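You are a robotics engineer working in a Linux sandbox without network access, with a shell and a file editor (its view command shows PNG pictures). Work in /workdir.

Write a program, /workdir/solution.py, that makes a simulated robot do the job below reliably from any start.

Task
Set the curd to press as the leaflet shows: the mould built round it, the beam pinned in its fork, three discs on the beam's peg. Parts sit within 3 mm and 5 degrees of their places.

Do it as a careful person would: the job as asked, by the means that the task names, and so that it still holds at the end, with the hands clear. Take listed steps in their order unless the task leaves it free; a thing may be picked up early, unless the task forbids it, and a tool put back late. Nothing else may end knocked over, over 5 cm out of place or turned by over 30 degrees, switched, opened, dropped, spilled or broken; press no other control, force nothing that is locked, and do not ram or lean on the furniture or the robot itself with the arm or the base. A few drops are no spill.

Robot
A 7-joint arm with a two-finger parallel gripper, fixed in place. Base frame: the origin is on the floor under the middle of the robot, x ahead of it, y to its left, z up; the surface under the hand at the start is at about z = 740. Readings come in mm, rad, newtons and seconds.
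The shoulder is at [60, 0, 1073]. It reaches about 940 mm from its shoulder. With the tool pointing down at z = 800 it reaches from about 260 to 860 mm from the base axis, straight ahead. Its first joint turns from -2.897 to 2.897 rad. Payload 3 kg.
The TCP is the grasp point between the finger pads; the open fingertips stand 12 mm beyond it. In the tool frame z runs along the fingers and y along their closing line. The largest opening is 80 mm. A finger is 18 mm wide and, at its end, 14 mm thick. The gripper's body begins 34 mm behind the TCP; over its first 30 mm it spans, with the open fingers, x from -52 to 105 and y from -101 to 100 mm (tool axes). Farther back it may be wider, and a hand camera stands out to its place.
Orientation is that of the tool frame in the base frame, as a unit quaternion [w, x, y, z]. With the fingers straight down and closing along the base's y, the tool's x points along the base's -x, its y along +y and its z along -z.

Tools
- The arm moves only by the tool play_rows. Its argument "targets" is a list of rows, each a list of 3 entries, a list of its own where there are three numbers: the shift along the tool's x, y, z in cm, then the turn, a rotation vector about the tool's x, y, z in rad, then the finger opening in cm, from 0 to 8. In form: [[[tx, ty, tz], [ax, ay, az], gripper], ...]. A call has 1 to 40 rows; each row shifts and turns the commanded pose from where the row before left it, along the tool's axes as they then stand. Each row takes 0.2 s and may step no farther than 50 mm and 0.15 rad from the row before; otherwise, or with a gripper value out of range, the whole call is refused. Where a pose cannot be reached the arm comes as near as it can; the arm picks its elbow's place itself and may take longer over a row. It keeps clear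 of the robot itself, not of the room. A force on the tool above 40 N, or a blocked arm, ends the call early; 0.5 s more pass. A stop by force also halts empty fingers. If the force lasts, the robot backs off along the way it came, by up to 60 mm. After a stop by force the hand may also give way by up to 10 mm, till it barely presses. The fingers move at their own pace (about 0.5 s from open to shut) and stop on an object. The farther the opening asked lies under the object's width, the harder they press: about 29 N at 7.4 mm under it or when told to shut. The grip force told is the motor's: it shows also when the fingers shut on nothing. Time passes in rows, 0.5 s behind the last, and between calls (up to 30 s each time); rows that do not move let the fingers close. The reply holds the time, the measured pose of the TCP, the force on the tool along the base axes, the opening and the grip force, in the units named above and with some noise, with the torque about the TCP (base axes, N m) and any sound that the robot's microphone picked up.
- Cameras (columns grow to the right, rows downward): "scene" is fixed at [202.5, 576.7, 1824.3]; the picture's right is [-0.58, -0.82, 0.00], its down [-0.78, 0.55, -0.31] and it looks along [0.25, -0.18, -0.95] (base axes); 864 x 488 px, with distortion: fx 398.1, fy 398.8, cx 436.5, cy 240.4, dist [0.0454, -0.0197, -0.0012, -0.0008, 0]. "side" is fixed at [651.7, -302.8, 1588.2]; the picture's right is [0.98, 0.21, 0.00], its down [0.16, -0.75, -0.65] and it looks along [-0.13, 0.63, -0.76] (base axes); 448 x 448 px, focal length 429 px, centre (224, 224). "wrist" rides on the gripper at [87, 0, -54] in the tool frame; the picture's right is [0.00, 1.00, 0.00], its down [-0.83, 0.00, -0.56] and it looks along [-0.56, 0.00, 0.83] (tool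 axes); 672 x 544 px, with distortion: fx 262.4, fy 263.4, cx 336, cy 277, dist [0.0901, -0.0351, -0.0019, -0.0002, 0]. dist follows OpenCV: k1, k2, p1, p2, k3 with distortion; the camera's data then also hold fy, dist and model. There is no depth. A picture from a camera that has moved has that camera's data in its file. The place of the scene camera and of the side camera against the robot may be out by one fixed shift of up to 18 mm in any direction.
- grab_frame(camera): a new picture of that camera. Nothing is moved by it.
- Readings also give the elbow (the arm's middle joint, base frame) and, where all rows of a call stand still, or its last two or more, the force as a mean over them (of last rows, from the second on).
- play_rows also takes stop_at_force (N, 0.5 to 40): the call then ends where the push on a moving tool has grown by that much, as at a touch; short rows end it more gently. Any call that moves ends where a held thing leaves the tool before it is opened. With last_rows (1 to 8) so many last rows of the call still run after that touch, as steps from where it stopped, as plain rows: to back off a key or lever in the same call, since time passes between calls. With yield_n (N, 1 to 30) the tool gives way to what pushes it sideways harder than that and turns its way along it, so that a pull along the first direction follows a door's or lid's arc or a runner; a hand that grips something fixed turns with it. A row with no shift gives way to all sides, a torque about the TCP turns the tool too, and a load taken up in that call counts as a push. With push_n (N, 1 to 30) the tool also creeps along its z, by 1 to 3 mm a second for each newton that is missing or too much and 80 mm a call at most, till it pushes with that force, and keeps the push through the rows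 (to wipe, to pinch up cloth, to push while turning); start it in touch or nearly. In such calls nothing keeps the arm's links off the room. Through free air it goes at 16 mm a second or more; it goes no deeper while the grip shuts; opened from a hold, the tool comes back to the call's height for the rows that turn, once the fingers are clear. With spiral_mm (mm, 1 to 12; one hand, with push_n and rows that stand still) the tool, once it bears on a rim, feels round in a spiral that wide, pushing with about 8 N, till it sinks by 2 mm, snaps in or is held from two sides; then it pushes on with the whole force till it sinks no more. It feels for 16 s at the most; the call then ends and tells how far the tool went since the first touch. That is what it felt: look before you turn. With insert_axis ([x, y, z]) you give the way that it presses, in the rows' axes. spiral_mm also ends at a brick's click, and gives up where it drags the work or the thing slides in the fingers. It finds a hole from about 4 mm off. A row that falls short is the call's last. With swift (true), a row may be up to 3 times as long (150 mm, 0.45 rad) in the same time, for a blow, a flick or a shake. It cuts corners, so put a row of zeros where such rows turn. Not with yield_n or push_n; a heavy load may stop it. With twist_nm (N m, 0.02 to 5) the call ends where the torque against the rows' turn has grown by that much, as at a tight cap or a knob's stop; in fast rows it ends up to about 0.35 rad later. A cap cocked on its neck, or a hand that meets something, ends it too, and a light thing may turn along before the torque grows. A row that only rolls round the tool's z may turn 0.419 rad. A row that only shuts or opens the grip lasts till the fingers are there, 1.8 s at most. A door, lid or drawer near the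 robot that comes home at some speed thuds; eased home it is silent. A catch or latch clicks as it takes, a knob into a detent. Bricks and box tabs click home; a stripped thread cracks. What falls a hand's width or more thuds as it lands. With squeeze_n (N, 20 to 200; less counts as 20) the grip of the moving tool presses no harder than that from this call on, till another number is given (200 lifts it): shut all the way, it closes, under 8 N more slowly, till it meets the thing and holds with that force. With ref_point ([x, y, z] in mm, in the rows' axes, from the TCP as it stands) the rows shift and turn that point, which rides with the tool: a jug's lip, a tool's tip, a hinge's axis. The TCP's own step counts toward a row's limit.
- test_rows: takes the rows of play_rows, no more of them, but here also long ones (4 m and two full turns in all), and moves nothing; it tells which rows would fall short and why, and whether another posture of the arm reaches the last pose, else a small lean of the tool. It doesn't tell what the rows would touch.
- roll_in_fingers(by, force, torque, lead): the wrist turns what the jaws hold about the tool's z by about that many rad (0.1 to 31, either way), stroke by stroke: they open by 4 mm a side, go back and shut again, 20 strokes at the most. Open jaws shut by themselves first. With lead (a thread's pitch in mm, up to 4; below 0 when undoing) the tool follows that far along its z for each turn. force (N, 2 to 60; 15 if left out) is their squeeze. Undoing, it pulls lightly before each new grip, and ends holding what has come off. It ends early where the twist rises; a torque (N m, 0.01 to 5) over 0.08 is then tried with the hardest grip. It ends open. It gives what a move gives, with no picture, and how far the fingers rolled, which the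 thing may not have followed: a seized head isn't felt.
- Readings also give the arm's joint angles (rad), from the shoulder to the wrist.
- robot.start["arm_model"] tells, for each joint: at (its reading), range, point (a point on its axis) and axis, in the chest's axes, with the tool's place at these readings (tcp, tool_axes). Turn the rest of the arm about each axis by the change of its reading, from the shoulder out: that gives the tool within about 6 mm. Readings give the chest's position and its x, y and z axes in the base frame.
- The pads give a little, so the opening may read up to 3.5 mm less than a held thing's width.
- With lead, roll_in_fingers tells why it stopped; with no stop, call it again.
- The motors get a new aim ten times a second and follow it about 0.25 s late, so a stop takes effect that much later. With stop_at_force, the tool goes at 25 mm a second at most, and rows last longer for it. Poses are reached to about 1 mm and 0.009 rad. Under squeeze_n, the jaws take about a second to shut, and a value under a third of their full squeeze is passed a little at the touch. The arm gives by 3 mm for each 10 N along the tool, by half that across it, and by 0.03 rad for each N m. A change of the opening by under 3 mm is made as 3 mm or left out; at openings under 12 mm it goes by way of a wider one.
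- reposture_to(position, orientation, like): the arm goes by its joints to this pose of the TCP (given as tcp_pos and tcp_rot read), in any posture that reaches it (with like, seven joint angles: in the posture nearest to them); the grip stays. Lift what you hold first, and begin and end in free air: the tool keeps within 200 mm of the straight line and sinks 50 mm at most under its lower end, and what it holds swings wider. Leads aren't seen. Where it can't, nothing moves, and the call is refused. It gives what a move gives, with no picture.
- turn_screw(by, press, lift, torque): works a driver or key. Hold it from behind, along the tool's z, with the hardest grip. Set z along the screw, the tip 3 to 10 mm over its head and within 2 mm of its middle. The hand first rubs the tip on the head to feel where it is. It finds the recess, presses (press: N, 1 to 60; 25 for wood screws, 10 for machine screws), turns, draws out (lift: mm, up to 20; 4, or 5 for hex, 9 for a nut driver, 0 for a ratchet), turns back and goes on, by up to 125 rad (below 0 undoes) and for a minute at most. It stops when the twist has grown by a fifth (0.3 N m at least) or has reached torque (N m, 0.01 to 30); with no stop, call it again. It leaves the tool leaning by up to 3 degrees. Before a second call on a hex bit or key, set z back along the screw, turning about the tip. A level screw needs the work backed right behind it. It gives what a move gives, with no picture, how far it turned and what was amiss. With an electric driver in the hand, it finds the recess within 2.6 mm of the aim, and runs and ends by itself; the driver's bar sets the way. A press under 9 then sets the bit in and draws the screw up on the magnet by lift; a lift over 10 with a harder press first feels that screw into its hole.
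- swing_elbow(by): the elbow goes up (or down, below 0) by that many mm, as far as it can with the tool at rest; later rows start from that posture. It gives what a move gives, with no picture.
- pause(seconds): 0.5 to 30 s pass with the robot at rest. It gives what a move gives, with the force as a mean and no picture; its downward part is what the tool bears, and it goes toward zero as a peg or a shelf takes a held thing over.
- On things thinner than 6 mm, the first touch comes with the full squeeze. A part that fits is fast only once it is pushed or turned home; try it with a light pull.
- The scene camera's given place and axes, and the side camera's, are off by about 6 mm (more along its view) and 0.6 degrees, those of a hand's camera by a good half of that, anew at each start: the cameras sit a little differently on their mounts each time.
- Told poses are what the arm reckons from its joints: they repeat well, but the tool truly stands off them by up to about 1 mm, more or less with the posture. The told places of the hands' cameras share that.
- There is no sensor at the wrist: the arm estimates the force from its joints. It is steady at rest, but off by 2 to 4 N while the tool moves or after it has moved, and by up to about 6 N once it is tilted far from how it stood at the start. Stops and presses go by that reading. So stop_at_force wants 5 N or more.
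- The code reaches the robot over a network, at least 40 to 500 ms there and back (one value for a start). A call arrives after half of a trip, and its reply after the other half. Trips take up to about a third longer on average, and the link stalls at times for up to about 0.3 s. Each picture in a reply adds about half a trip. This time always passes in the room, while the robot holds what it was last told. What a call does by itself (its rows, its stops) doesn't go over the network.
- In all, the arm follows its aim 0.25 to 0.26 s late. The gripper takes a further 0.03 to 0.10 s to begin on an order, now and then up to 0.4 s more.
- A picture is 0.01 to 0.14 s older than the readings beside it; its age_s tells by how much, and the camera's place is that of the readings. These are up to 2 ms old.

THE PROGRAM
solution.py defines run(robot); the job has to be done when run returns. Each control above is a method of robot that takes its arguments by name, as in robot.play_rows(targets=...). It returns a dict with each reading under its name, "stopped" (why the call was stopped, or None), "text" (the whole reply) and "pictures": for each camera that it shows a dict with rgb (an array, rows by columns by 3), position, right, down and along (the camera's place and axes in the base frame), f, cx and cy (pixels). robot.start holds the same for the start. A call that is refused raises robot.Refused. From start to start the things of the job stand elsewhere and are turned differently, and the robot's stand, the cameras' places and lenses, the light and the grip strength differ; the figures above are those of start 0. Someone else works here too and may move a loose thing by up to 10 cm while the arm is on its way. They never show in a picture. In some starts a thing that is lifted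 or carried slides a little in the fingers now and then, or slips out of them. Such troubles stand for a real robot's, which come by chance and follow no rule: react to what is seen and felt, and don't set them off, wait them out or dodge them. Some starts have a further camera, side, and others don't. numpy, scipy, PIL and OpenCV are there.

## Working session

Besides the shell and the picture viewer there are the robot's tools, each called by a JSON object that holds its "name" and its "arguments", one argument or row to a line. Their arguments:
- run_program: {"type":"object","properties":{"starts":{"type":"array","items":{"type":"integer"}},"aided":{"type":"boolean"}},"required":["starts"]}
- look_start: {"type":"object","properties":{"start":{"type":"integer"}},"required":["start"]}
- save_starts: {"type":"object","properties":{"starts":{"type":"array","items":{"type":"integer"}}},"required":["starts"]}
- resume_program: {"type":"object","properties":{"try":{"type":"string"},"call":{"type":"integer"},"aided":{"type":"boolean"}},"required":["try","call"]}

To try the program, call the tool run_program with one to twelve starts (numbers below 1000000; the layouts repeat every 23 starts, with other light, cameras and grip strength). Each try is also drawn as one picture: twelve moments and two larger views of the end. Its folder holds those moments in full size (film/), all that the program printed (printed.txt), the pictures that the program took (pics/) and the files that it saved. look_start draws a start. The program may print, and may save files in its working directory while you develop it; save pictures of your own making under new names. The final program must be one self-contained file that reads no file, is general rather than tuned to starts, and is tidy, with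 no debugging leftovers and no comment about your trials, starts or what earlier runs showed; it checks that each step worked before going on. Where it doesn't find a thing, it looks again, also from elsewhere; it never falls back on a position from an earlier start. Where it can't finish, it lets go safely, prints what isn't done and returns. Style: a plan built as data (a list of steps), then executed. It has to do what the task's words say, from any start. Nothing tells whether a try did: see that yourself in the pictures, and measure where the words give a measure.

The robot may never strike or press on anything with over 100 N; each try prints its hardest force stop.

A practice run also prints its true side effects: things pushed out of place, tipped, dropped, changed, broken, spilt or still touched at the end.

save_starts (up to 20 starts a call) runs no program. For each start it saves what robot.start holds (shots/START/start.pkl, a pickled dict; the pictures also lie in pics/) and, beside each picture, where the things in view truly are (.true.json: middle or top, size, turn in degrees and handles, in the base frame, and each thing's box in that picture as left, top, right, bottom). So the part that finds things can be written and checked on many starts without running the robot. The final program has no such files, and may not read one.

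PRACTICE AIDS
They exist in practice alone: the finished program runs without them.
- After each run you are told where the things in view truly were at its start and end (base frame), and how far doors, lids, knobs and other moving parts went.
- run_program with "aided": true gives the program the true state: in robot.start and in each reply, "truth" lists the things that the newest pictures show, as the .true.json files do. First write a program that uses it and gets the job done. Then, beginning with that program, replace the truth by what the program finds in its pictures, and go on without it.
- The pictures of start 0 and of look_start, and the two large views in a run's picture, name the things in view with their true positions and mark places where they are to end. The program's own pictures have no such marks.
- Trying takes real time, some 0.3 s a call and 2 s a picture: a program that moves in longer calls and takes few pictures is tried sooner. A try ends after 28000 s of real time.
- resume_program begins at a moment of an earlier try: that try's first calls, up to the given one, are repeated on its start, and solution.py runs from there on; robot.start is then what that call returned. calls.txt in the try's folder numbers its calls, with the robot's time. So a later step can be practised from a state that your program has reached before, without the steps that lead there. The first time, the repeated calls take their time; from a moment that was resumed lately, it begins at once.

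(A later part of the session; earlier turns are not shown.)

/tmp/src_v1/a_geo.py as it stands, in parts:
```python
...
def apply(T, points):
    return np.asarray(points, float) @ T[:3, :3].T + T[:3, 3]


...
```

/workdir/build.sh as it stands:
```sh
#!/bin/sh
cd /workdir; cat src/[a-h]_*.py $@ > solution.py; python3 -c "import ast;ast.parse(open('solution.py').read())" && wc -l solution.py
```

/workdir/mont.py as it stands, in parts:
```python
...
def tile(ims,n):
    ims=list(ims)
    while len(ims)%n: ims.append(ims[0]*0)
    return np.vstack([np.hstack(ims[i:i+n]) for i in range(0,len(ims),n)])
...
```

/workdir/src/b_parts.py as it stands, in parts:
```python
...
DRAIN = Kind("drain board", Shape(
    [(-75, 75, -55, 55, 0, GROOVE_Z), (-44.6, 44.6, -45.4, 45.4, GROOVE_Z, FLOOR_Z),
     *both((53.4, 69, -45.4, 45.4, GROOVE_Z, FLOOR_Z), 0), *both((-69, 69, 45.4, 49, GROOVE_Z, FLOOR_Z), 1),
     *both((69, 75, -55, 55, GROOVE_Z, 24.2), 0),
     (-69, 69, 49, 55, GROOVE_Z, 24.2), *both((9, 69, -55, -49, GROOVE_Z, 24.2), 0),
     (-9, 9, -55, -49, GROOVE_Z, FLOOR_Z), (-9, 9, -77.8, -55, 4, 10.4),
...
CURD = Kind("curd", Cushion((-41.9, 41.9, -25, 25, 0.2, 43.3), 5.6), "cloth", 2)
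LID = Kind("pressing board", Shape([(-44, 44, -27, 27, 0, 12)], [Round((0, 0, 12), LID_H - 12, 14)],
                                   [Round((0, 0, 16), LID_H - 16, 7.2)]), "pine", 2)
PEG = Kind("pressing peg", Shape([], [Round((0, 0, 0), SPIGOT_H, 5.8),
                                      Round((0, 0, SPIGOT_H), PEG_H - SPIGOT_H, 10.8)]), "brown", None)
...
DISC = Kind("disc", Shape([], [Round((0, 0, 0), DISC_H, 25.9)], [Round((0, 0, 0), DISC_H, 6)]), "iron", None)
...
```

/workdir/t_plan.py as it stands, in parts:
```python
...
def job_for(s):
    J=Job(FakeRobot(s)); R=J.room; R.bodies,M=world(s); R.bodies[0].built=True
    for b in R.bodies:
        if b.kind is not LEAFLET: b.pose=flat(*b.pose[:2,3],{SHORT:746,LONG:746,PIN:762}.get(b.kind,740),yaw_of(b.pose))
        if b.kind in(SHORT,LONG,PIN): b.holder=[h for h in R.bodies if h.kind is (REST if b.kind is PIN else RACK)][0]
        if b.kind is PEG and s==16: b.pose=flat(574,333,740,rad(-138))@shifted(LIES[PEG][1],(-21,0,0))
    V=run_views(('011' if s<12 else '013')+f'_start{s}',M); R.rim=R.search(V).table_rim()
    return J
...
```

```bash
cd /workdir && cat src/h_job.py
```

```text
# ---------------------------------------------------------------- the plan


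class Leg:
    """A stretch of a part's way in, which ends `height` mm before the part's place. Along x and y, the side by
    the fingers is dipped by `dip` (rad) and the part is shifted toward that side by `shift`. Where a rim is in
    the way, spots `grid` mm apart are tried. A `snug` leg may end at a touch, which later legs allow for."""

    def __init__(self, height, grid=(9, 9), dip=(0, 0), shift=(0, 0), snug=False, force=6.0):
        self.height, self.grid, self.snug, self.force = height, grid, snug, force
        self.dip, self.shift = np.array(dip), np.array(shift)

    def spots(self):
        """Where to try after a touch: the same spot, as the force reading is rough, and then round it."""
        steps = [np.arange(-int(3.3 / step), int(3.3 / step) + 1) * step for step in self.grid]
        spots = sorted(np.stack(np.meshgrid(*steps), -1).reshape(-1, 2), key=np.linalg.norm)
        return spots[:5] + spots[:21]


class Step:
    """Bring a part of a kind to the pose `at` in the frame of the built thing of the kind `base`.
    It comes in against the z of `axes` from `rim` mm away, by its legs."""

    def __init__(self, text, kind, base, at, rim, legs, axes=UPRIGHT, tight=False, tolerance=2.3):
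        self.text, self.kind, self.base, self.at, self.rim, self.legs = text, kind, base, at, rim, legs
        self.axes, self.tight, self.tolerance = axes, tight, tolerance

    def place(self, bodies):
        return built_from(self.base, bodies)[0].pose @ self.at


def corner_first(height, dip, level, grid):
    """Legs that dip one corner into an opening, slide it to the opening's corner and level the part there."""
    return [Leg(height, (2, 2), dip, (-2, -2)), Leg(height, dip=dip, shift=(1.2, 1.2), snug=True),
            Leg(level, grid, shift=(1.2, 1.2)), Leg(HOME, grid)]


HOME = -3.5
END_FIRST = [Leg(7, (2.5, 0.5), (0.09, 0), (-1.8, 0)), Leg(7, dip=(0.09, 0), shift=(2.5, 0), snug=True),
             Leg(2.9, (0.6, 9), shift=(2.5, 0)), Leg(HOME, (0.6, 9), shift=(2.1, 0))]
SLOT_BY_SLOT = [Leg(50, (9, 0.55), (0.06, 0), (2, 0)), Leg(37, (9, 0.4), (0.06, 0)), Leg(22, (0.5, 9), (0.06, 0)),
                Leg(18, (0.5, 9)), Leg(HOME, (0.5, 0.5))]
PLAN = [
    Step("beaker into its recess", BEAKER, PRESS, flat(0, RECESS_Y, RECESS_Z), 8, [Leg(HOME, (1.6, 1.6))]),
    Step("drain board onto the plinth", DRAIN, PRESS, flat(0, 0, PLINTH_Z), 16,
         corner_first(10.5, (0.06, 0.08), 2, (1.1, 1.1))),
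    *(Step(f"short board into the {side} groove", SHORT, DRAIN, flat(x, 0, GROOVE_Z, np.pi / 2), 21, END_FIRST,
           tight=True) for side, x in (("inner", -GROOVE_X), ("outer", GROOVE_X))),
    Step("curd between the boards", CURD, DRAIN, flat(0, 0, FLOOR_Z), 60, [Leg(HOME, (1.5, 9))]),
    *(Step(f"long board onto the {side} slots", LONG, DRAIN, flat(0, y, FLOOR_Z), 62, SLOT_BY_SLOT, tight=True)
      for side, y in (("far", SLOT_Y), ("near", -SLOT_Y))),
    Step("pressing board onto the curd", LID, DRAIN, flat(0, 0, FLOOR_Z + CURD_H), 22,
         corner_first(17.5, (0.075, 0.12), 10, (1.0, 1.0))),
    Step("pressing peg into its socket", PEG, LID, flat(0, 0, LID_H - SPIGOT_H), 13, [Leg(HOME, (1.4, 1.4))],
         tight=True),
    Step("beam into the fork", BEAM, PRESS, frame(HINGE - BEAM_HOLE), 31, [Leg(20, (9, 0.7)), Leg(-1)], tolerance=1.7),
    Step("hinge pin through fork and beam", PIN, PRESS, frame(HINGE - FORK_HALF * Y), PIN_SHANK,
         [Leg(22, (1.5, 1.5), force=12), Leg(-5, force=26)], axes=frame(rot=np.pi / 2 * X), tight=True),
    *(Step(f"disc {i + 1} onto the beam's peg", DISC, BEAM, flat(BEAM_PEG_X, 0, BEAM_H + i * DISC_H),
           BEAM_PEG_H - i * DISC_H, [Leg(HOME, (1.5, 1.5))], tight=True, tolerance=3.5) for i in range(3)),
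]
PARK = Step("onto the table", None, PRESS, UPRIGHT, 6, [Leg(HOME)])


# ---------------------------------------------------------------- carrying it out

PLAY = 5.0  # The fingers open by this much on each side of a part.
GENTLE = (BEAKER, CURD)
AWKWARD = 4.0
IN_HAND, SLID = (0.5, 0.5, 0.5, 0.004, 0.004, 0.004), (5.0, 0.5, 5.0, 0.004, 0.15, 0.004)
SLIDES = [(sag, turn) for sag in (0, 5) for turn in (0, 0.08, -0.08, 0.18, -0.18, 0.3, -0.3)]
TIPS = [frame(3 * UP, 0.05 * axis) for axis in (X, -X, Y, -Y)] + [frame(7 * UP)]
IN_PLACE = (3.0, 3.0, 2.0, 0.03, 0.03, 0.04)


def lie_of(body):
    """The index of the lie that a part is nearest to."""
    return int(np.argmax([max(T[2, :3] @ lie[2, :3] for T in alike(body.kind, body.pose)) for lie in LIES[body.kind]]))


class Job:
    """Carries out steps. `part` is the thing being worked on."""

    def __init__(self, robot):
        self.room, self.part = Room(robot), None
        self.arm, self.planner = self.room.arm, self.room.planner

    def direct(self, step, bodies):
        """The part and the move that take a step most easily; the move has no grip if none does."""
        goal, options = step.place(bodies), []
        run_up = (goal @ step.axes)[:3, 2] * step.rim * (step.axes is not UPRIGHT)
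        for body in bodies:
            if body.kind is step.kind and not body.built:
                limit = min((move.cost for _, move in options), default=np.inf)
                options.append((body, self.planner.transfer(body.kind, body.pose, [goal], without(bodies, body), PLAY,
                                                            run_up, limit)))
        return min(options, key=lambda option: (option[1].grip is None, option[1].cost))

    def parking(self, body, lie):
        """Poses on free parts of the table in which a part can wait."""
        bodies = self.room.others(body)
        bodies += [Body(BEAM, bodies[0].pose @ frame(HINGE - BEAM_HOLE))]
        radius = np.linalg.norm(apply(lie, body.shape.points - body.shape.centre)[:, :2] - lie[:2, 3], axis=1).max()
        centred = shifted(lie, -apply(lie, body.shape.centre) * (1, 1, 0))
        turns = np.linspace(0, 2 * np.pi, 1 if body.kind.round and abs(lie[2, 2]) > 0.99 else 12, endpoint=False)
        return [flat(*spot, turn) @ centred for spot in self.room.free_spots(radius, bodies, body.middle) for turn in turns]

    def detour(self, body, limit=np.inf):
        """The best move of a part to a handy place on the table, turned toward upright."""
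        goals = self.parking(body, LIES[body.kind][max(lie_of(body) - 1, 0)])
        return self.planner.transfer(body.kind, body.pose, goals, self.room.others(body), PLAY, limit=limit)

    def in_the_way(self):
        """Parts that the growing press would make hard to get at, with how hard."""
        future = {Body(body.kind, body.pose, body.built): body for body in self.room.bodies}
        bodies, hard = list(future), []
        for step in PLAN:
            body, move = self.direct(step, bodies)
            if move.cost > AWKWARD:
                hard.append((future[body], move.cost))
            bodies = without(bodies, body) + [Body(body.kind, step.place(bodies), built=True)]
        return hard

    def measure(self, body, views):
        """Fit a loose part anew, provided that the newest picture still shows it there."""
        others = self.room.others(body)
        score, pose = best_fit(body.kind, beside(body.pose, 4), views[-1:], others)
        if score < 0.45:
            raise Trouble(f"the {body.kind.name} is not where it was")
        same = [view for view in views if evidence(body.kind, pose, [view], others) > 0.7 * score]
        body.pose = refine(body.shape, pose, same, others, reaches=(3, 2, 2), prior=body.pose)

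    def take(self, body, move):
        """Look at the part from above, go down beside it, grip it and lift it."""
        room, arm, views = self.room, self.arm, []
        self.part, body.pose, hold = body, move.source, inv(move.source) @ move.pick
        P = apply(body.pose, body.shape.points) - move.pick[:3, 3]
        over = max(P[np.linalg.norm(P[:, :2], axis=1) < 55, 2].max() + 24, 20)
        room.travel(raised(move.pick, over + 60))
        arm.grip(move.opening)
        for height in (over + 60, over):
            arm.move(raised(body.pose @ hold, height), within=2.0)
            views.append(room.look())
            self.measure(body, views)
        target = body.pose @ hold
        arm.move(raised(target, over - 6))
        if not any(arm.feel(target, 3.0, pace=3.0, force=7.0) for _ in range(2)):
            raise Trouble(f"the fingers met something beside the {body.kind.name}")
        arm.grip(0, squeeze_n=20 if body.kind in GENTLE else 200)
        if not move.grip.width - 4 < arm.width < move.grip.width + 3:
            raise Trouble(f"the fingers did not get the {body.kind.name}")
        room.held, body.holder, arm.held_width = body, None, arm.width
        room.in_hand = frame((inv(arm.tool) @ target)[:3, 3] * (1, 0, 1)) @ inv(move.grip.pose)
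        arm.move(raised(arm.aim, 20), pace=5, within=3.0)

    def check_hand(self, view):
        """See how the part sits between the fingers: as it was taken, or slid."""
        room, body = self.room, self.room.held
        others = room.others(body)
        pose = refine(body.shape, body.pose, [view], others, IN_HAND, (3, 2, 2), view.tool)
        starts = [raised(view.tool @ frame(rot=turn * Y) @ room.in_hand, -sag) for sag, turn in SLIDES]
        score, slid = best_fit(body.kind, starts, [view], others, SLID, view.tool)
        if (np.abs(apply(slid, body.shape.bounds) - apply(pose, body.shape.bounds)).max() > 2
                and score > evidence(body.kind, pose, [view], others) + 0.04):
            pose = slid
        body.pose, room.in_hand = pose, inv(view.tool) @ pose

    def set_down(self, step, entry, goal):
        """Bring the held part before its place, line it up by sight, and feel it in."""
        room, arm, seat = self.room, self.arm, inv(entry) @ goal
        sides = np.where((seat @ inv(room.in_hand))[:2, 3] >= 0, 1, -1)

        def tool_at(leg, height, aside):
            dip = sides * leg.dip
            motion = frame((*(sides * leg.shift + aside), height), (-dip[1], dip[0], 0))
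            return inv(room.skew) @ entry @ motion @ seat @ inv(room.in_hand)

        def position():
            return (inv(entry) @ room.skew @ arm.tool @ room.in_hand @ inv(seat))[:3, 3]

        def go_in():
            aside = np.zeros(2)
            for leg in step.legs:
                near = 1.8 - min(leg.height, 0)
                spots, centre, depth = [], aside, np.inf
                while not arm.feel(tool_at(leg, leg.height, aside), 0.5 if leg.snug else near, force=leg.force):
                    if leg.snug:
                        aside = np.where(leg.shift, position()[:2] - sides * leg.shift, aside)
                        break
                    if position()[2] < depth - 2.5:
                        spots, centre, depth = leg.spots(), aside, position()[2]
                    if not spots:
                        return False
                    aside, above = centre + spots.pop(0), position()[2] + 2.5
                    arm.follow([shifted(arm.aim, 2.5 * entry[:3, 2]), tool_at(leg, above, aside)])
            return True

        room.skew = np.eye(4)
        room.travel(raised(tool_at(step.legs[0], step.rim + 10, (0, 0)), 15))
        for _ in range(3):
            for height in (10, 7, 7):
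                arm.move(tool_at(step.legs[0], step.rim + height, (0, 0)))
                view = room.look()
                self.check_hand(view if step is PARK else room.anchor(view, step.base))
                if distance(arm.tool, tool_at(step.legs[0], step.rim + height, (0, 0))) < 1.5:
                    break
            arm.move(tool_at(step.legs[0], step.rim + 4, (0, 0)), within=0.6)
            if go_in():
                return
            arm.move(shifted(arm.aim, (step.rim + 10 - position()[2]) * entry[:3, 2]), pace=3, within=3.0)
        raise Trouble(f"the {room.held.kind.name} does not go in")

    def let_go(self):
        room, arm, body = self.room, self.arm, self.room.held
        body.pose, room.held = room.skew @ arm.tool @ room.in_hand, None
        arm.grip(arm.width + 2 * PLAY + 1)
        self.rise()

    def rise(self):
        """Take the empty hand up until it has room to open, and open it."""
        self.arm.move(self.planner.clear_above(raised(self.arm.aim, 30), 80, self.room.bodies), pace=7, within=3.0)
        self.arm.grip(80)

    def inspect(self, step, body, goal):
        """Measure the part where it has been left, and count it as built if that is its place."""
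        room, spot = self.room, (body.shape.centre, BEAM_HOLE)[body.kind is BEAM]
        starts = beside(goal, 3)[:5] + [body.pose] + [goal @ tip for tip in TIPS]
        views = [room.anchor(room.look(), step.base)]
        for turns in ((1.5, 0), (-1.3, 2.9)):
            more = room.look_at(apply(goal, spot), turns, 190, (0.7, 0.45, 0.9, 0.2))
            views += [room.anchor(view, step.base) for view in more]
            score, pose = best_fit(body.kind, starts, views, room.others(body), IN_PLACE)
            miss = np.r_[apply(pose, spot) - apply(goal, spot), offset(pose, goal)[3:]]
            self.seen = score, miss
            if score > 0.5 and np.linalg.norm(miss[:3]) < step.tolerance and np.linalg.norm(miss[3:]) < 0.06:
                body.pose = goal if step.tight else nudged(goal, offset(pose, goal) * (1, 1, 0, 0, 0, 1))
                body.built, room.bodies = True, room.others(body) + [body]
                return True
        if score < 0.5:
            raise Trouble(f"the {body.kind.name} is not in its place")
        body.pose = pose
        return False

    def park(self, goal):
        self.set_down(PARK, flat(*goal[:2, 3], TABLE_Z), goal)
        self.let_go()

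    def attempt(self, step):
        """Take the step, or bring its part to where that is easier; tells whether the step is done."""
        room = self.room
        self.part = None
        body, move = self.direct(step, room.bodies)
        detour = self.detour(body, move.cost - 2) if move.cost > AWKWARD + 2 else Move()
        if detour.grip:
            self.take(body, detour)
            self.park(detour.goal)
            return False
        if not move.grip:
            raise Trouble(f"there is no way to grip the {step.kind.name}")
        self.take(body, move)
        self.set_down(step, step.place(room.bodies) @ step.axes, move.goal)
        self.let_go()
        return self.inspect(step, body, move.goal)

    def recover(self):
        """After trouble: put down what is still held, or else find the part again."""
        room, arm, body = self.room, self.arm, self.part
        if room.held and arm.width > arm.held_width - 3.5:
            grip = Grip(inv(room.in_hand), arm.width, 0)
            _, goal = self.planner.put(body.kind, grip, self.parking(body, LIES[body.kind][0]), room.others(body), PLAY)
            return self.park(goal)
        if room.held:
            body.pose, room.held = arm.tool @ room.in_hand, None
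        arm.grip(arm.opening or arm.width + 2 * PLAY)
        self.rise()
        if body:
            room.bodies = room.others(body)
            room.find(body.kind, body.middle)
        self.part = None

    def insist(self, action, *args):
        """Repeat an action until it says that it is done, recovering from troubles on the way."""
        reason, troubled = "it does not come to sit right", False
        for _ in range(8):
            try:
                if troubled:
                    self.recover()
                troubled = False
                if action(*args):
                    return
            except Trouble as trouble:
                reason, troubled = str(trouble), True
        raise Trouble(reason)

    def make_way(self):
        """Move aside the parts that would be hard to get at later; tells whether none is left to move."""
        for body, cost in self.in_the_way():
            move = self.detour(body, cost - 1.5) if lie_of(body) == 0 and not body.holder else Move()
            if move.grip:
                self.take(body, move)
                self.park(move.goal)
        return True


def run(robot):
    job = Job(robot)
    job.room.survey()
    job.insist(job.make_way)
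    for step in PLAN:
        job.insist(job.attempt, step)
```

```bash
cd /workdir && cat dbg.py traces.py dev.py lg.sh t_plan.py t_state.py ed.py; ls runs
```

```text
# ======================= dev only
import pickle, os, sys, traceback, time
np.set_printoptions(suppress=True, linewidth=200, precision=2)
CFG = dict(resume=None, steps=None)
KINDS = {k.name: k for k in (PRESS, BEAKER, DRAIN, SHORT, LONG, CURD, LID, PEG, BEAM, PIN, DISC, RACK, REST, LEAFLET)}
LOG = open('log.txt', 'w')
def log(*a): print(*a, file=LOG, flush=True)
def p6(v): return '(%.1f %.1f %.1f | %.1f %.1f %.1f)' % (*v[:3], *np.degrees(v[3:]))
def pT(T): return '[%.1f %.1f %.1f yaw %.1f tilt %.1f]' % (*T[:3, 3], np.degrees(yaw_of(T)), np.degrees(np.arccos(np.clip(abs(T[2, 2]), 0, 1))))
class Proxy:
    def __init__(s, r, start, n=0): s.r, s.start, s.n, s.Refused, s.last, s.pics = r, start, n, r.Refused, r.start, 0
    seen, truth = [], []
    def watch(s, rep):
        T = s.truth = rep.get('truth') or []
        for t in T['things'] if isinstance(T, dict) else T:
            key = (t['name'], t['centre'], t['yaw'], t['tilt'])
            if not any(k[0] == key[0] and np.abs(np.subtract(k[1], key[1])).max() < 1.5 for k in s.seen):
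                s.seen.append(key)
                if s.n > 50: log('    TRUTH', *key)
    def __getattr__(s, name):
        def call(**k):
            try: rep = getattr(s.r, name)(**k)
            except s.r.Refused as e:
                s.n += 1; log('   #%d %s REFUSED %s' % (s.n, name, e)); raise
            s.n += 1
            if 'tcp_pos' in rep: s.last = rep
            o = {a: (np.round(b, 2).tolist() if a == 'insert_axis' else b) for a, b in k.items() if a != 'targets'}
            if name == 'grab_frame': s.pics += 1; log('   #%d picture %d' % (s.n, s.pics)); s.watch(rep)
            elif 'tcp_pos' in rep:
                extra = {a: b for a, b in rep.items() if a not in ('t', 'tcp_pos', 'tcp_rot', 'force', 'moment', 'grip_width', 'grasp_force', 'joint angles', 'elbow', 'chest position', 'chest axes', 'pictures', 'text', 'truth', 'mean force', "joints allow a turn about the tool's z of") and b}
                log('   #%d t%.0f %s %s %s -> %s F%s w%.1f g%.0f %s' % (s.n, rep.get('t', 0), name[:4], len(k.get('targets', [])), o or '', np.array(rep['tcp_pos']), np.array(rep['force']), rep['grip_width'], rep['grasp_force'], str(extra.get('stopped') or extra).replace('the commanded pose', 'cp').replace('the force on the tool', 'F').replace("changed by as much as was asked; cp now lies on the row's line, as far along as the tool got", '')[:330] if extra else ''))
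            return rep
        return call
def trace(cls, name, after=None):
    f = getattr(cls, name)
    def g(self, *a, **k):
        log(' >' + name, *[x.kind.name if isinstance(x, Body) else x.name if isinstance(x, Kind) else '' for x in a])
        r = f(self, *a, **k)
        if after: log(' <' + name, after(self, r, *a))
        return r
    setattr(cls, name, g)
def dump(job, name):
    R = job.room
    pickle.dump(dict(bodies=[(b.kind.name, {k: (R.bodies.index(v) if k == 'holder' and v in R.bodies else None if k == 'holder' else v) for k, v in vars(b).items() if k not in ('kind', 'shape')}) for b in R.bodies], rim=R.rim, mount=R.mount, table=R.table, n=R.robot.n,
                     start={k: v for k, v in R.robot.start.items() if k != 'truth'}), open(name, 'wb'))
def load(robot, f):
    d = pickle.load(open(f, 'rb'))
    job = Job(Proxy(robot, d['start'], d['n'])); R = job.room
    for n, v in d['bodies']:
        b = Body(KINDS[n], v['pose']); vars(b).update(v); R.bodies.append(b)
    for b in R.bodies: b.holder = None if b.holder is None else R.bodies[b.holder]
    R.mount, R.table, R.rim = d['mount'], d['table'], d['rim']; R.arm.read(robot.start); R.arm.aim = R.arm.tool; R.arm.opening = min(80, R.arm.width)
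    return job
def inB(R, T): return inv(R.bodies[0].pose) @ T
def mv(m): return 'none' if not m.grip else 'cost %.1f grip %s lean %.0f open %.1f' % (m.cost, m.grip.pose[:3, 3], np.degrees(np.arcsin(m.pick[2, 0])), m.opening)
_d = Job.direct
def d_(self, step, bodies):
    r = _d(self, step, bodies)
    if bodies is self.room.bodies: log(' direct', mv(r[1]))
    return r
Job.direct = d_
trace(Job, 'detour', lambda j, r, b, *a: '%s %s %s' % (b.kind.name, mv(r), r.grip and pT(r.goal)))
trace(Job, 'in_the_way', lambda j, r: [(b.kind.name, round(c, 1)) for b, c in r])
trace(Job, 'measure', lambda j, r, b, v: '%s ev %.2f' % (pT(b.pose), evidence(b.kind, b.pose, v[-1:], j.room.others(b))))
trace(Job, 'take'); trace(Job, 'set_down'); trace(Job, 'let_go'); trace(Room, 'find', lambda R, r, *a: pT(R.bodies[-1].pose))
_ch = Job.check_hand
def ch(self, view):
    R = self.room; before = R.in_hand; note('hand', self, R.held, skew=R.skew); _ch(self, view)
    log(' check_hand %.2f change %s skew@tool %s' % (evidence(R.held.kind, R.held.pose, [view], R.others(R.held)), p6(offset(R.in_hand, before)), p6(offset(R.skew @ self.arm.tool, self.arm.tool))))
Job.check_hand = ch
_feel = Arm.feel
def feel(self, target, near, **k):
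    r = _feel(self, target, near, **k); R = JOB[0].room
    if R.held: T = inB(R, R.skew @ self.tool @ R.in_hand); log('  feel', r, 'part', pT(T))
    return r
Arm.feel = feel
def t_init(self, text):
    Exception.__init__(self, text); log(' TROUBLE', text); EVENTS.append('%d:%s' % (CUR[0], text[:50]))
Trouble.__init__ = t_init
trace(Job, 'recover')
CUR, DATA = [-1], []
def note(what, job, body, **more):
    R = job.room; T = R.robot.truth
    DATA.append(dict(what=what, step=CUR[0], pic=R.robot.pics, body=R.bodies.index(body), bodies=[(b.kind.name, b.pose, b.built) for b in R.bodies], mount=R.mount, table=R.table, in_hand=R.in_hand, width=job.arm.width, truth=T, **more))
    pickle.dump(DATA, open('data.pkl', 'wb'))
_in = Job.inspect
def ins(self, step, body, goal):
    note('inspect', self, body, goal=goal); return _in(self, step, body, goal)
Job.inspect = ins
trace(Job, 'inspect', lambda j, r, st, b, t: '%s score %.2f miss %s inB %s' % (r, j.seen[0], p6(j.seen[1]), pT(inB(j.room, b.pose))))
JOB, EVENTS = [], []
def run(robot):
    i = -1
    try:
        if CFG['resume']: job = load(robot, CFG['resume'][0]); first = CFG['resume'][1]; JOB.append(job)
        else:
            job = Job(Proxy(robot, robot.start)); JOB.append(job); job.room.survey(); first = -1
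        if first < 0: dump(job, 'state-1.pkl'); job.insist(job.make_way)
        for i, step in enumerate(PLAN):
            if i < first or (CFG['steps'] and i >= CFG['steps']): continue
            CUR[0] = i; dump(job, 'state%d.pkl' % i); log('STEP', i, step.text, 'after call', job.room.robot.n)
            job.insist(job.attempt, step)
        print('DONE', EVENTS); log('DONE', EVENTS)
    except Exception:
        log(traceback.format_exc()); print('FAILED step', i, EVENTS[:6], traceback.format_exc()[-120:]); log('FAILED', i, EVENTS)
import sys,pickle,glob,json,time,os
for f in sorted(glob.glob('/workdir/src/[a-h]_*.py')): exec(compile(open(f).read(),f,'exec'))
from mont import tile
from tr import truth
rad,deg=np.radians,np.degrees
np.set_printoptions(suppress=True,linewidth=170)
def survey_views(s): return [View(pickle.load(open(f,'rb'))['pictures']['wrist'],80) for f in sorted(glob.glob(f'/workdir/runs/011_start{s}/snap*.pkl'))]
KN={'whey beaker':(BEAKER,0,0),'drain board':(DRAIN,0,11.4),'short mould board':(SHORT,0,0),'long mould board':(LONG,0,0),'curd bundle':(CURD,0,0),'pressing board':(LID,0,0),'pressing peg':(PEG,0,0),'press beam':(BEAM,0,0),'hinge pin':(PIN,0,-14),'iron disc':(DISC,0,0)}
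def true_bodies(T):
    B=[]
    for t in T:
        if t['name'] in KN:
            k,dx,dy=KN[t['name']]; B.append(Body(k,flat(*t['centre'][:2],762 if k is PIN else t['foot_top_z'][0],rad(t['yaw']))@flat(dx,dy,0)))
    bs=[b for b in B if b.kind in(SHORT,LONG)]; B.append(Body(RACK,flat(*np.mean([b.pose[:2,3] for b in bs],0),740,yaw_of(bs[0].pose))))
    B.append(Body(REST,[b for b in B if b.kind is PIN][0].pose@inv(CRADLE)))
    return B
def draw(v,bodies,k=2,only=None,gamma=.75):
    im=cv2.resize((255*(v.rgb[:,:,::-1]/255)**gamma).astype(np.uint8),None,fx=k,fy=k,interpolation=cv2.INTER_CUBIC)
    for sh,T in (bodies if only is None else only):
        P,t,l=sh.edges(apply(inv(T),v.eye))[:3]; P=apply(T,P); ok=v.sees(P,bodies)
        for u in v.project(P[ok]): cv2.circle(im,tuple(np.round(((u+.5)*k-.5)*16).astype(int)),12,(0,255,0),-1,cv2.LINE_AA,4)
    return im
KINDS={k.name:k for k in (PRESS,BEAKER,DRAIN,SHORT,LONG,CURD,LID,PEG,BEAM,PIN,DISC,RACK,REST,LEAFLET)}
def world(s):
    W,M=pickle.load(open(f'/workdir/v/world{s}.pkl','rb')); return [Body(KINDS[n],T) for n,T in W],M
def pic(f):
    d=json.load(open(f[:-4]+'.json')); d=d.get('camera',d) if isinstance(d.get('camera'),dict) else d
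    d['rgb']=cv2.imread(f)[:,:,::-1]; return d
def wrist_files(run): return sorted(glob.glob(f'/workdir/runs/{run}/pics/*wrist.png'),key=lambda f:int(os.path.basename(f).split('_')[0]))
def run_views(run,M=None,width=80):
    V=[View(pic(f),width,M) for f in wrist_files(run)[1:]]
    tab=table_colour(V[:10])
    for v in V: v.table=tab
    return V
def state(run,i):
    d=pickle.load(open(f'/workdir/runs/{run}/state{i}.pkl','rb')); B=[]
    for n,v in d['bodies']:
        b=Body(KINDS[n],v['pose']); vars(b).update(v); B.append(b)
    return B,d['mount'],d['table']
def rview(run,n,M,tab,width=80):
    return View(pic(wrist_files(run)[n]),width,M,tab)
def anchored(v,B,without=()):
    press=B[0].pose; parts=[b for b in B if b.built and b not in without]
    seen=refine(Group(parts,press),press,[v],[b for b in B if b not in parts],ANCHOR,(4,3,2,2)); v.correct(press@inv(seen)); return v
def crop(im,v,P,half,k):
    c=((v.project(np.asarray(P,float))+.5)*k).astype(int); im=cv2.copyMakeBorder(im,half,half,half,half,cv2.BORDER_CONSTANT); return im[c[1]:c[1]+2*half,c[0]:c[0]+2*half]
def data(run): return pickle.load(open(f'/workdir/runs/{run}/data.pkl','rb'))
def scene_of(run,d):
    B=[Body(KINDS[n],T,built) for n,T,built in d['bodies']]; v=rview(run,d['pic'],d['mount'],d['table'],d['width'])
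    if 'skew' in d: v.correct(d['skew'])
    return B,B[d['body']],v
def label(im,t): cv2.putText(im,t,(4,16),0,.5,(0,255,255),1,cv2.LINE_AA); return im
#!/bin/sh
# lg.sh run fromstep tostep [raw]
f=/workdir/runs/$1/log.txt
sed -n "/^STEP $2 /,/^STEP $3 /p" $f | if [ -z "$4" ]; then grep -v '^   #' | grep -v '>measure\|>set_down\|>let_go\|>inspect\|clamp' | awk '/feel False/{n++; if(n<=3||n%10==0)print; next}{n=0;print}'; else sed "s/{'stop_at_force': \([0-9]*\)[.0]*}/S\1/; s/stopped in row/stop/"; fi | cut -c1-${W:-150}
from dev import *
class FakeRobot:
    def __init__(s,i): s.start=pickle.load(open(f'/workdir/shots/{i}/start.pkl','rb'))
def job_for(s):
    J=Job(FakeRobot(s)); R=J.room; R.bodies,M=world(s); R.bodies[0].built=True
    for b in R.bodies:
        if b.kind is not LEAFLET: b.pose=flat(*b.pose[:2,3],{SHORT:746,LONG:746,PIN:762}.get(b.kind,740),yaw_of(b.pose))
        if b.kind in(SHORT,LONG,PIN): b.holder=[h for h in R.bodies if h.kind is (REST if b.kind is PIN else RACK)][0]
        if b.kind is PEG and s==16: b.pose=flat(574,333,740,rad(-138))@shifted(LIES[PEG][1],(-21,0,0))
    V=run_views(('011' if s<12 else '013')+f'_start{s}',M); R.rim=R.search(V).table_rim()
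    return J
def desc(m): return 'inf' if m.grip is None else '%.1f(l%d r%d %s)'%(m.cost,round(deg(np.arcsin(m.pick[2,0]))),round(deg(np.linalg.norm(offset(m.pick,m.source@m.grip.pose)[3:]))),m.grip.pose[:3,3].round().astype(int))
if __name__=='__main__':
  for s in map(int,sys.argv[1:]):
    J=job_for(s); R=J.room; out=[]; t0=time.time()
    for b,c in J.in_the_way():
        m=J.detour(b); out.append('%s %.1f -> %s to %s'%(b.kind.name,c,desc(m),m.grip and apply(inv(R.bodies[0].pose),m.goal[:3,3])[:2].round()))
    print(s,'%.0fs'%(time.time()-t0),cv2.minAreaRect(R.rim)[1],' | '.join(out),flush=True)
from dev import *
class FakeRobot:
    def __init__(s,start): s.start=start
def job_at(run,i):
    d=pickle.load(open(f'/workdir/runs/{run}/state{i}.pkl','rb'))
    J=Job(FakeRobot(d['start'])); R=J.room; R.bodies,R.mount,R.table=state(run,i); R.rim=d['rim']
    for b in R.bodies: b.holder=None if b.holder is None else R.bodies[b.holder]
    return J
def desc(m): return 'inf' if m.grip is None else '%.1f(l%d %s)'%(m.cost,round(deg(np.arcsin(m.pick[2,0]))),m.grip.pose[:3,3].round().astype(int))
if __name__=='__main__':
  for run in ('017_start4','017_start1'):
    J=job_at(run,13); R=J.room; P=J.planner
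    b,m=J.direct(PLAN[13],R.bodies); way=way_out(m.pick,R.bodies); print(run,desc(m),way,apply(inv(R.bodies[0].pose),b.pose[:3,3]).round(), R.arm.linkage.split(m.pick))
    for h in (60,100,150,200,250):
        T=shifted(m.pick,way*h); a=P.linkage.posture(T)
        print(h,T[:3,3].round(),P.free(T,80,R.bodies),[round(room_for(s,Q,R.bodies),1) for s,Q in hand_bodies(T,80)],a is not None and (P.linkage.strain(a),P.link_room(a,R.bodies)))
def sub(f,a,b,n=1):
    f='/workdir/src/'+f if not f.startswith('/') else f
    s=open(f).read(); assert s.count(a)>=1,(f,a); open(f,'w').write(s.replace(a,b) if n==0 else s.replace(a,b,n))
def between(f,a,b,new):
    f='/workdir/src/'+f if not f.startswith('/') else f
    s=open(f).read(); i=s.index(a); j=s.index(b,i+1) if b else len(s); open(f,'w').write(s[:i]+new+s[j:])
003_start16
004_start0
005_start15
006_start15
007_start15
008_start15
009_start15
010_start0
010_start1
010_start10
010_start11
010_start2
010_start3
010_start4
010_start5
010_start6
010_start7
010_start8
010_start9
011_start0
011_start1
011_start10
011_start11
011_start2
011_start3
011_start4
011_start5
011_start6
011_start7
011_start8
011_start9
012_start0
013_start12
013_start13
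013_start14
013_start15
013_start16
013_start17
013_start18
013_start19
013_start20
013_start21
013_start22
014_start1
015_start12
015_start13
015_start14
015_start15
015_start19
015_start20
015_start4
015_start9
016_start1
017_start1
017_start14
017_start4
017_start9
018_start12
018_start13
018_start15
018_start19
018_start20
018_start9
019_start2
019_start3
019_start6
019_start7
019_start8
```

```bash
cd /workdir && ./build.sh && (./py t_plan.py 0 1 2 3 4 5 6 7 8 9 10 11 > /tmp/p1.txt 2>&1 & ./py t_plan.py 12 13 14 15 16 17 18 19 20 21 22 > /tmp/p2.txt 2>&1; wait; cat /tmp/p1.txt /tmp/p2.txt); ./py -c "import cv2;print(cv2.__version__, hasattr(cv2,'createLineSegmentDetector'))"; cat mont.py tr.py
```

```text
1611 solution.py
0 40s (719.4810791015625, 1210.92041015625) drain board 4.1 -> 3.9(l25 r0 [-72   0  29]) to [-533.  -16.]
1 32s (710.6422729492188, 1207.384765625) disc inf -> 0.9(l8 r0 [ 0  0 15]) to [-472.    4.]
2 37s (721.2489013671875, 1214.455810546875) drain board 4.9 -> 4.4(l-25 r0 [-36  52  29]) to [-378.  128.] | curd 7.2 -> 2.4(l16 r6 [ 0  0 43]) to [ 505. -146.]
3 30s (717.4998779296875, 1207.499755859375) disc inf -> 0.9(l0 r0 [ 0  0 14]) to [492.  52.]
4 26s (715.9456176757812, 1216.2236328125) 
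5 24s (710.6421508789062, 1212.6878662109375) drain board 4.0 -> 3.9(l25 r0 [-72   0  29]) to [-536.  -93.] | disc inf -> inf to None
6 30s (712.4100341796875, 1217.991455078125) drain board 5.9 -> inf to None
7 27s (713.6944580078125, 1213.010009765625) drain board 4.6 -> 6.2(l16 r6 [-55  52  28]) to [-362.  156.] | disc 4.5 -> 1.3(l0 r0 [ 0  0 17]) to [ 516. -175.]
8 34s (714.4271240234375, 1206.5389404296875) curd 5.0 -> 1.8(l-8 r6 [ 0  0 36]) to [-533. -146.]
9 32s (728.3198852539062, 1217.991455078125) 
10 36s (694.7326049804688, 1217.9915771484375) drain board 4.2 -> 4.7(l25 r6 [36 52 29]) to [373. 153.] | curd inf -> inf to None | pressing board inf -> 2.3(l25 r0 [ 0  0 30]) to [503.   2.]
11 24s (711.750244140625, 1209.615966796875) drain board 7.2 -> inf to None | disc inf -> 0.9(l0 r0 [ 0  0 14]) to [431.  17.]
12 36s (721.2488403320312, 1210.9202880859375) drain board 5.0 -> 5.3(l25 r0 [-36  52  29]) to [-372.  145.]
13 33s (710.642333984375, 1209.152587890625) 
14 30s (713.616943359375, 1210.9384765625) 
15 27s (715.0, 1205.0) disc inf -> 0.9(l8 r0 [ 0  0 15]) to [387. 159.]
16 31s (719.4812622070312, 1216.223876953125) pressing peg inf -> inf to None
17 30s (1202.5, 720.0) drain board 5.1 -> inf to None | disc inf -> 1.5(l0 r0 [ 0  0 17]) to [477. 129.]
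18 35s (713.7764892578125, 1209.5753173828125) 
19 27s (714.6459350585938, 1205.44140625) 
20 34s (714.7837524414062, 1215.059326171875) drain board 4.9 -> 5.1(l25 r0 [-55  52  29]) to [-406.  114.]
21 30s (717.1220703125, 1209.717041015625) drain board 9.2 -> inf to None
22 29s (714.177734375, 1209.152587890625) disc inf -> 5.6(l35 r0 [ 0  0 20]) to [ 431. -176.]
4.12.0 True
import pickle,cv2,numpy as np,glob,sys
def snap(run,i): return pickle.load(open(glob.glob(f'/workdir/runs/{run}*/snap{i:03d}*.pkl')[0],'rb'))['pictures']['wrist']
def tile(ims,n):
    ims=list(ims)
    while len(ims)%n: ims.append(ims[0]*0)
    return np.vstack([np.hstack(ims[i:i+n]) for i in range(0,len(ims),n)])
if __name__=='__main__':
    ims=[]
    for i in map(int,sys.argv[2:]):
        im=(255*(snap(sys.argv[1],i)['rgb'][:440,36:636,::-1]/255.)**.8).astype(np.uint8).copy(); cv2.putText(im,str(i),(5,25),0,.8,(0,0,255),2); ims.append(im)
    cv2.imwrite('v/a.png',tile(ims,3))
import json,glob,numpy as np
def truth(s):
    out=[]
    for f in sorted(glob.glob(f'/workdir/shots/{s}/pics/*.true.json')):
        for t in json.load(open(f))['things']:
            if not any(t['name']==o['name'] and t['centre']==o['centre'] for o in out): out.append(t)
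    return out
if __name__=='__main__':
    names={}
    for s in range(23):
        T=truth(s)
        for t in T: names.setdefault(t['name'],set()).add((tuple(t['size']),tuple(t['foot_top_z']),t['tilt']))
        print(s,len(T),' '.join('%s(%d,%d,%d)'%(''.join(w[:2] for w in t['name'].split()),*t['centre'][:2],t['yaw']) for t in T if t['name'] in('drain board','press beam','hinge pin','long mould board')), 'rmax %d rmin %d'%(max(np.hypot(*t['centre'][:2]) for t in T),min(np.hypot(*t['centre'][:2]) for t in T)))
    for k,v in names.items(): print(k,v)
```

```bash
cd /workdir && cat > t_map.py <<'EOF'
from t_plan import *
def topmap(R,k=0.55,extra=()):
    im=np.full((int(1500*k),int(1100*k),3),255,np.uint8)
    px=lambda P:np.int32(np.c_[(P[:,0]+100)*k,(750-P[:,1])*k])
    cv2.polylines(im,[px(R.rim)],True,(0,0,0),1)
    sh=R.arm.linkage.shoulder
    for r in (275,800): cv2.circle(im,tuple(px(sh[None])[0]),int(r*k),(200,200,200),1)
    for b in list(R.bodies):
        for u in px(apply(b.pose,b.shape.points)): cv2.circle(im,tuple(u),0,{DISC:(0,0,0),CURD:(0,180,0),PEG:(0,0,255),DRAIN:(255,0,0),LID:(255,0,255)}.get(b.kind,(0,120,200)),-1)
    for s,T in extra:
        for u in px(apply(T,s.points)): cv2.circle(im,tuple(u),0,(255,200,0),-1)
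    return im
if __name__=='__main__':
    ims=[]
    for s in map(int,sys.argv[1:]):
        J=job_for(s); im=topmap(J.room); cv2.putText(im,str(s),(5,25),0,.8,(0,0,255),2); ims.append(im)
    cv2.imwrite('v/a.png',tile(ims,3))
EOF
rm -f v/a.png; ./py t_map.py 5 10 16 21 11 22
```

```text
(no output)
```

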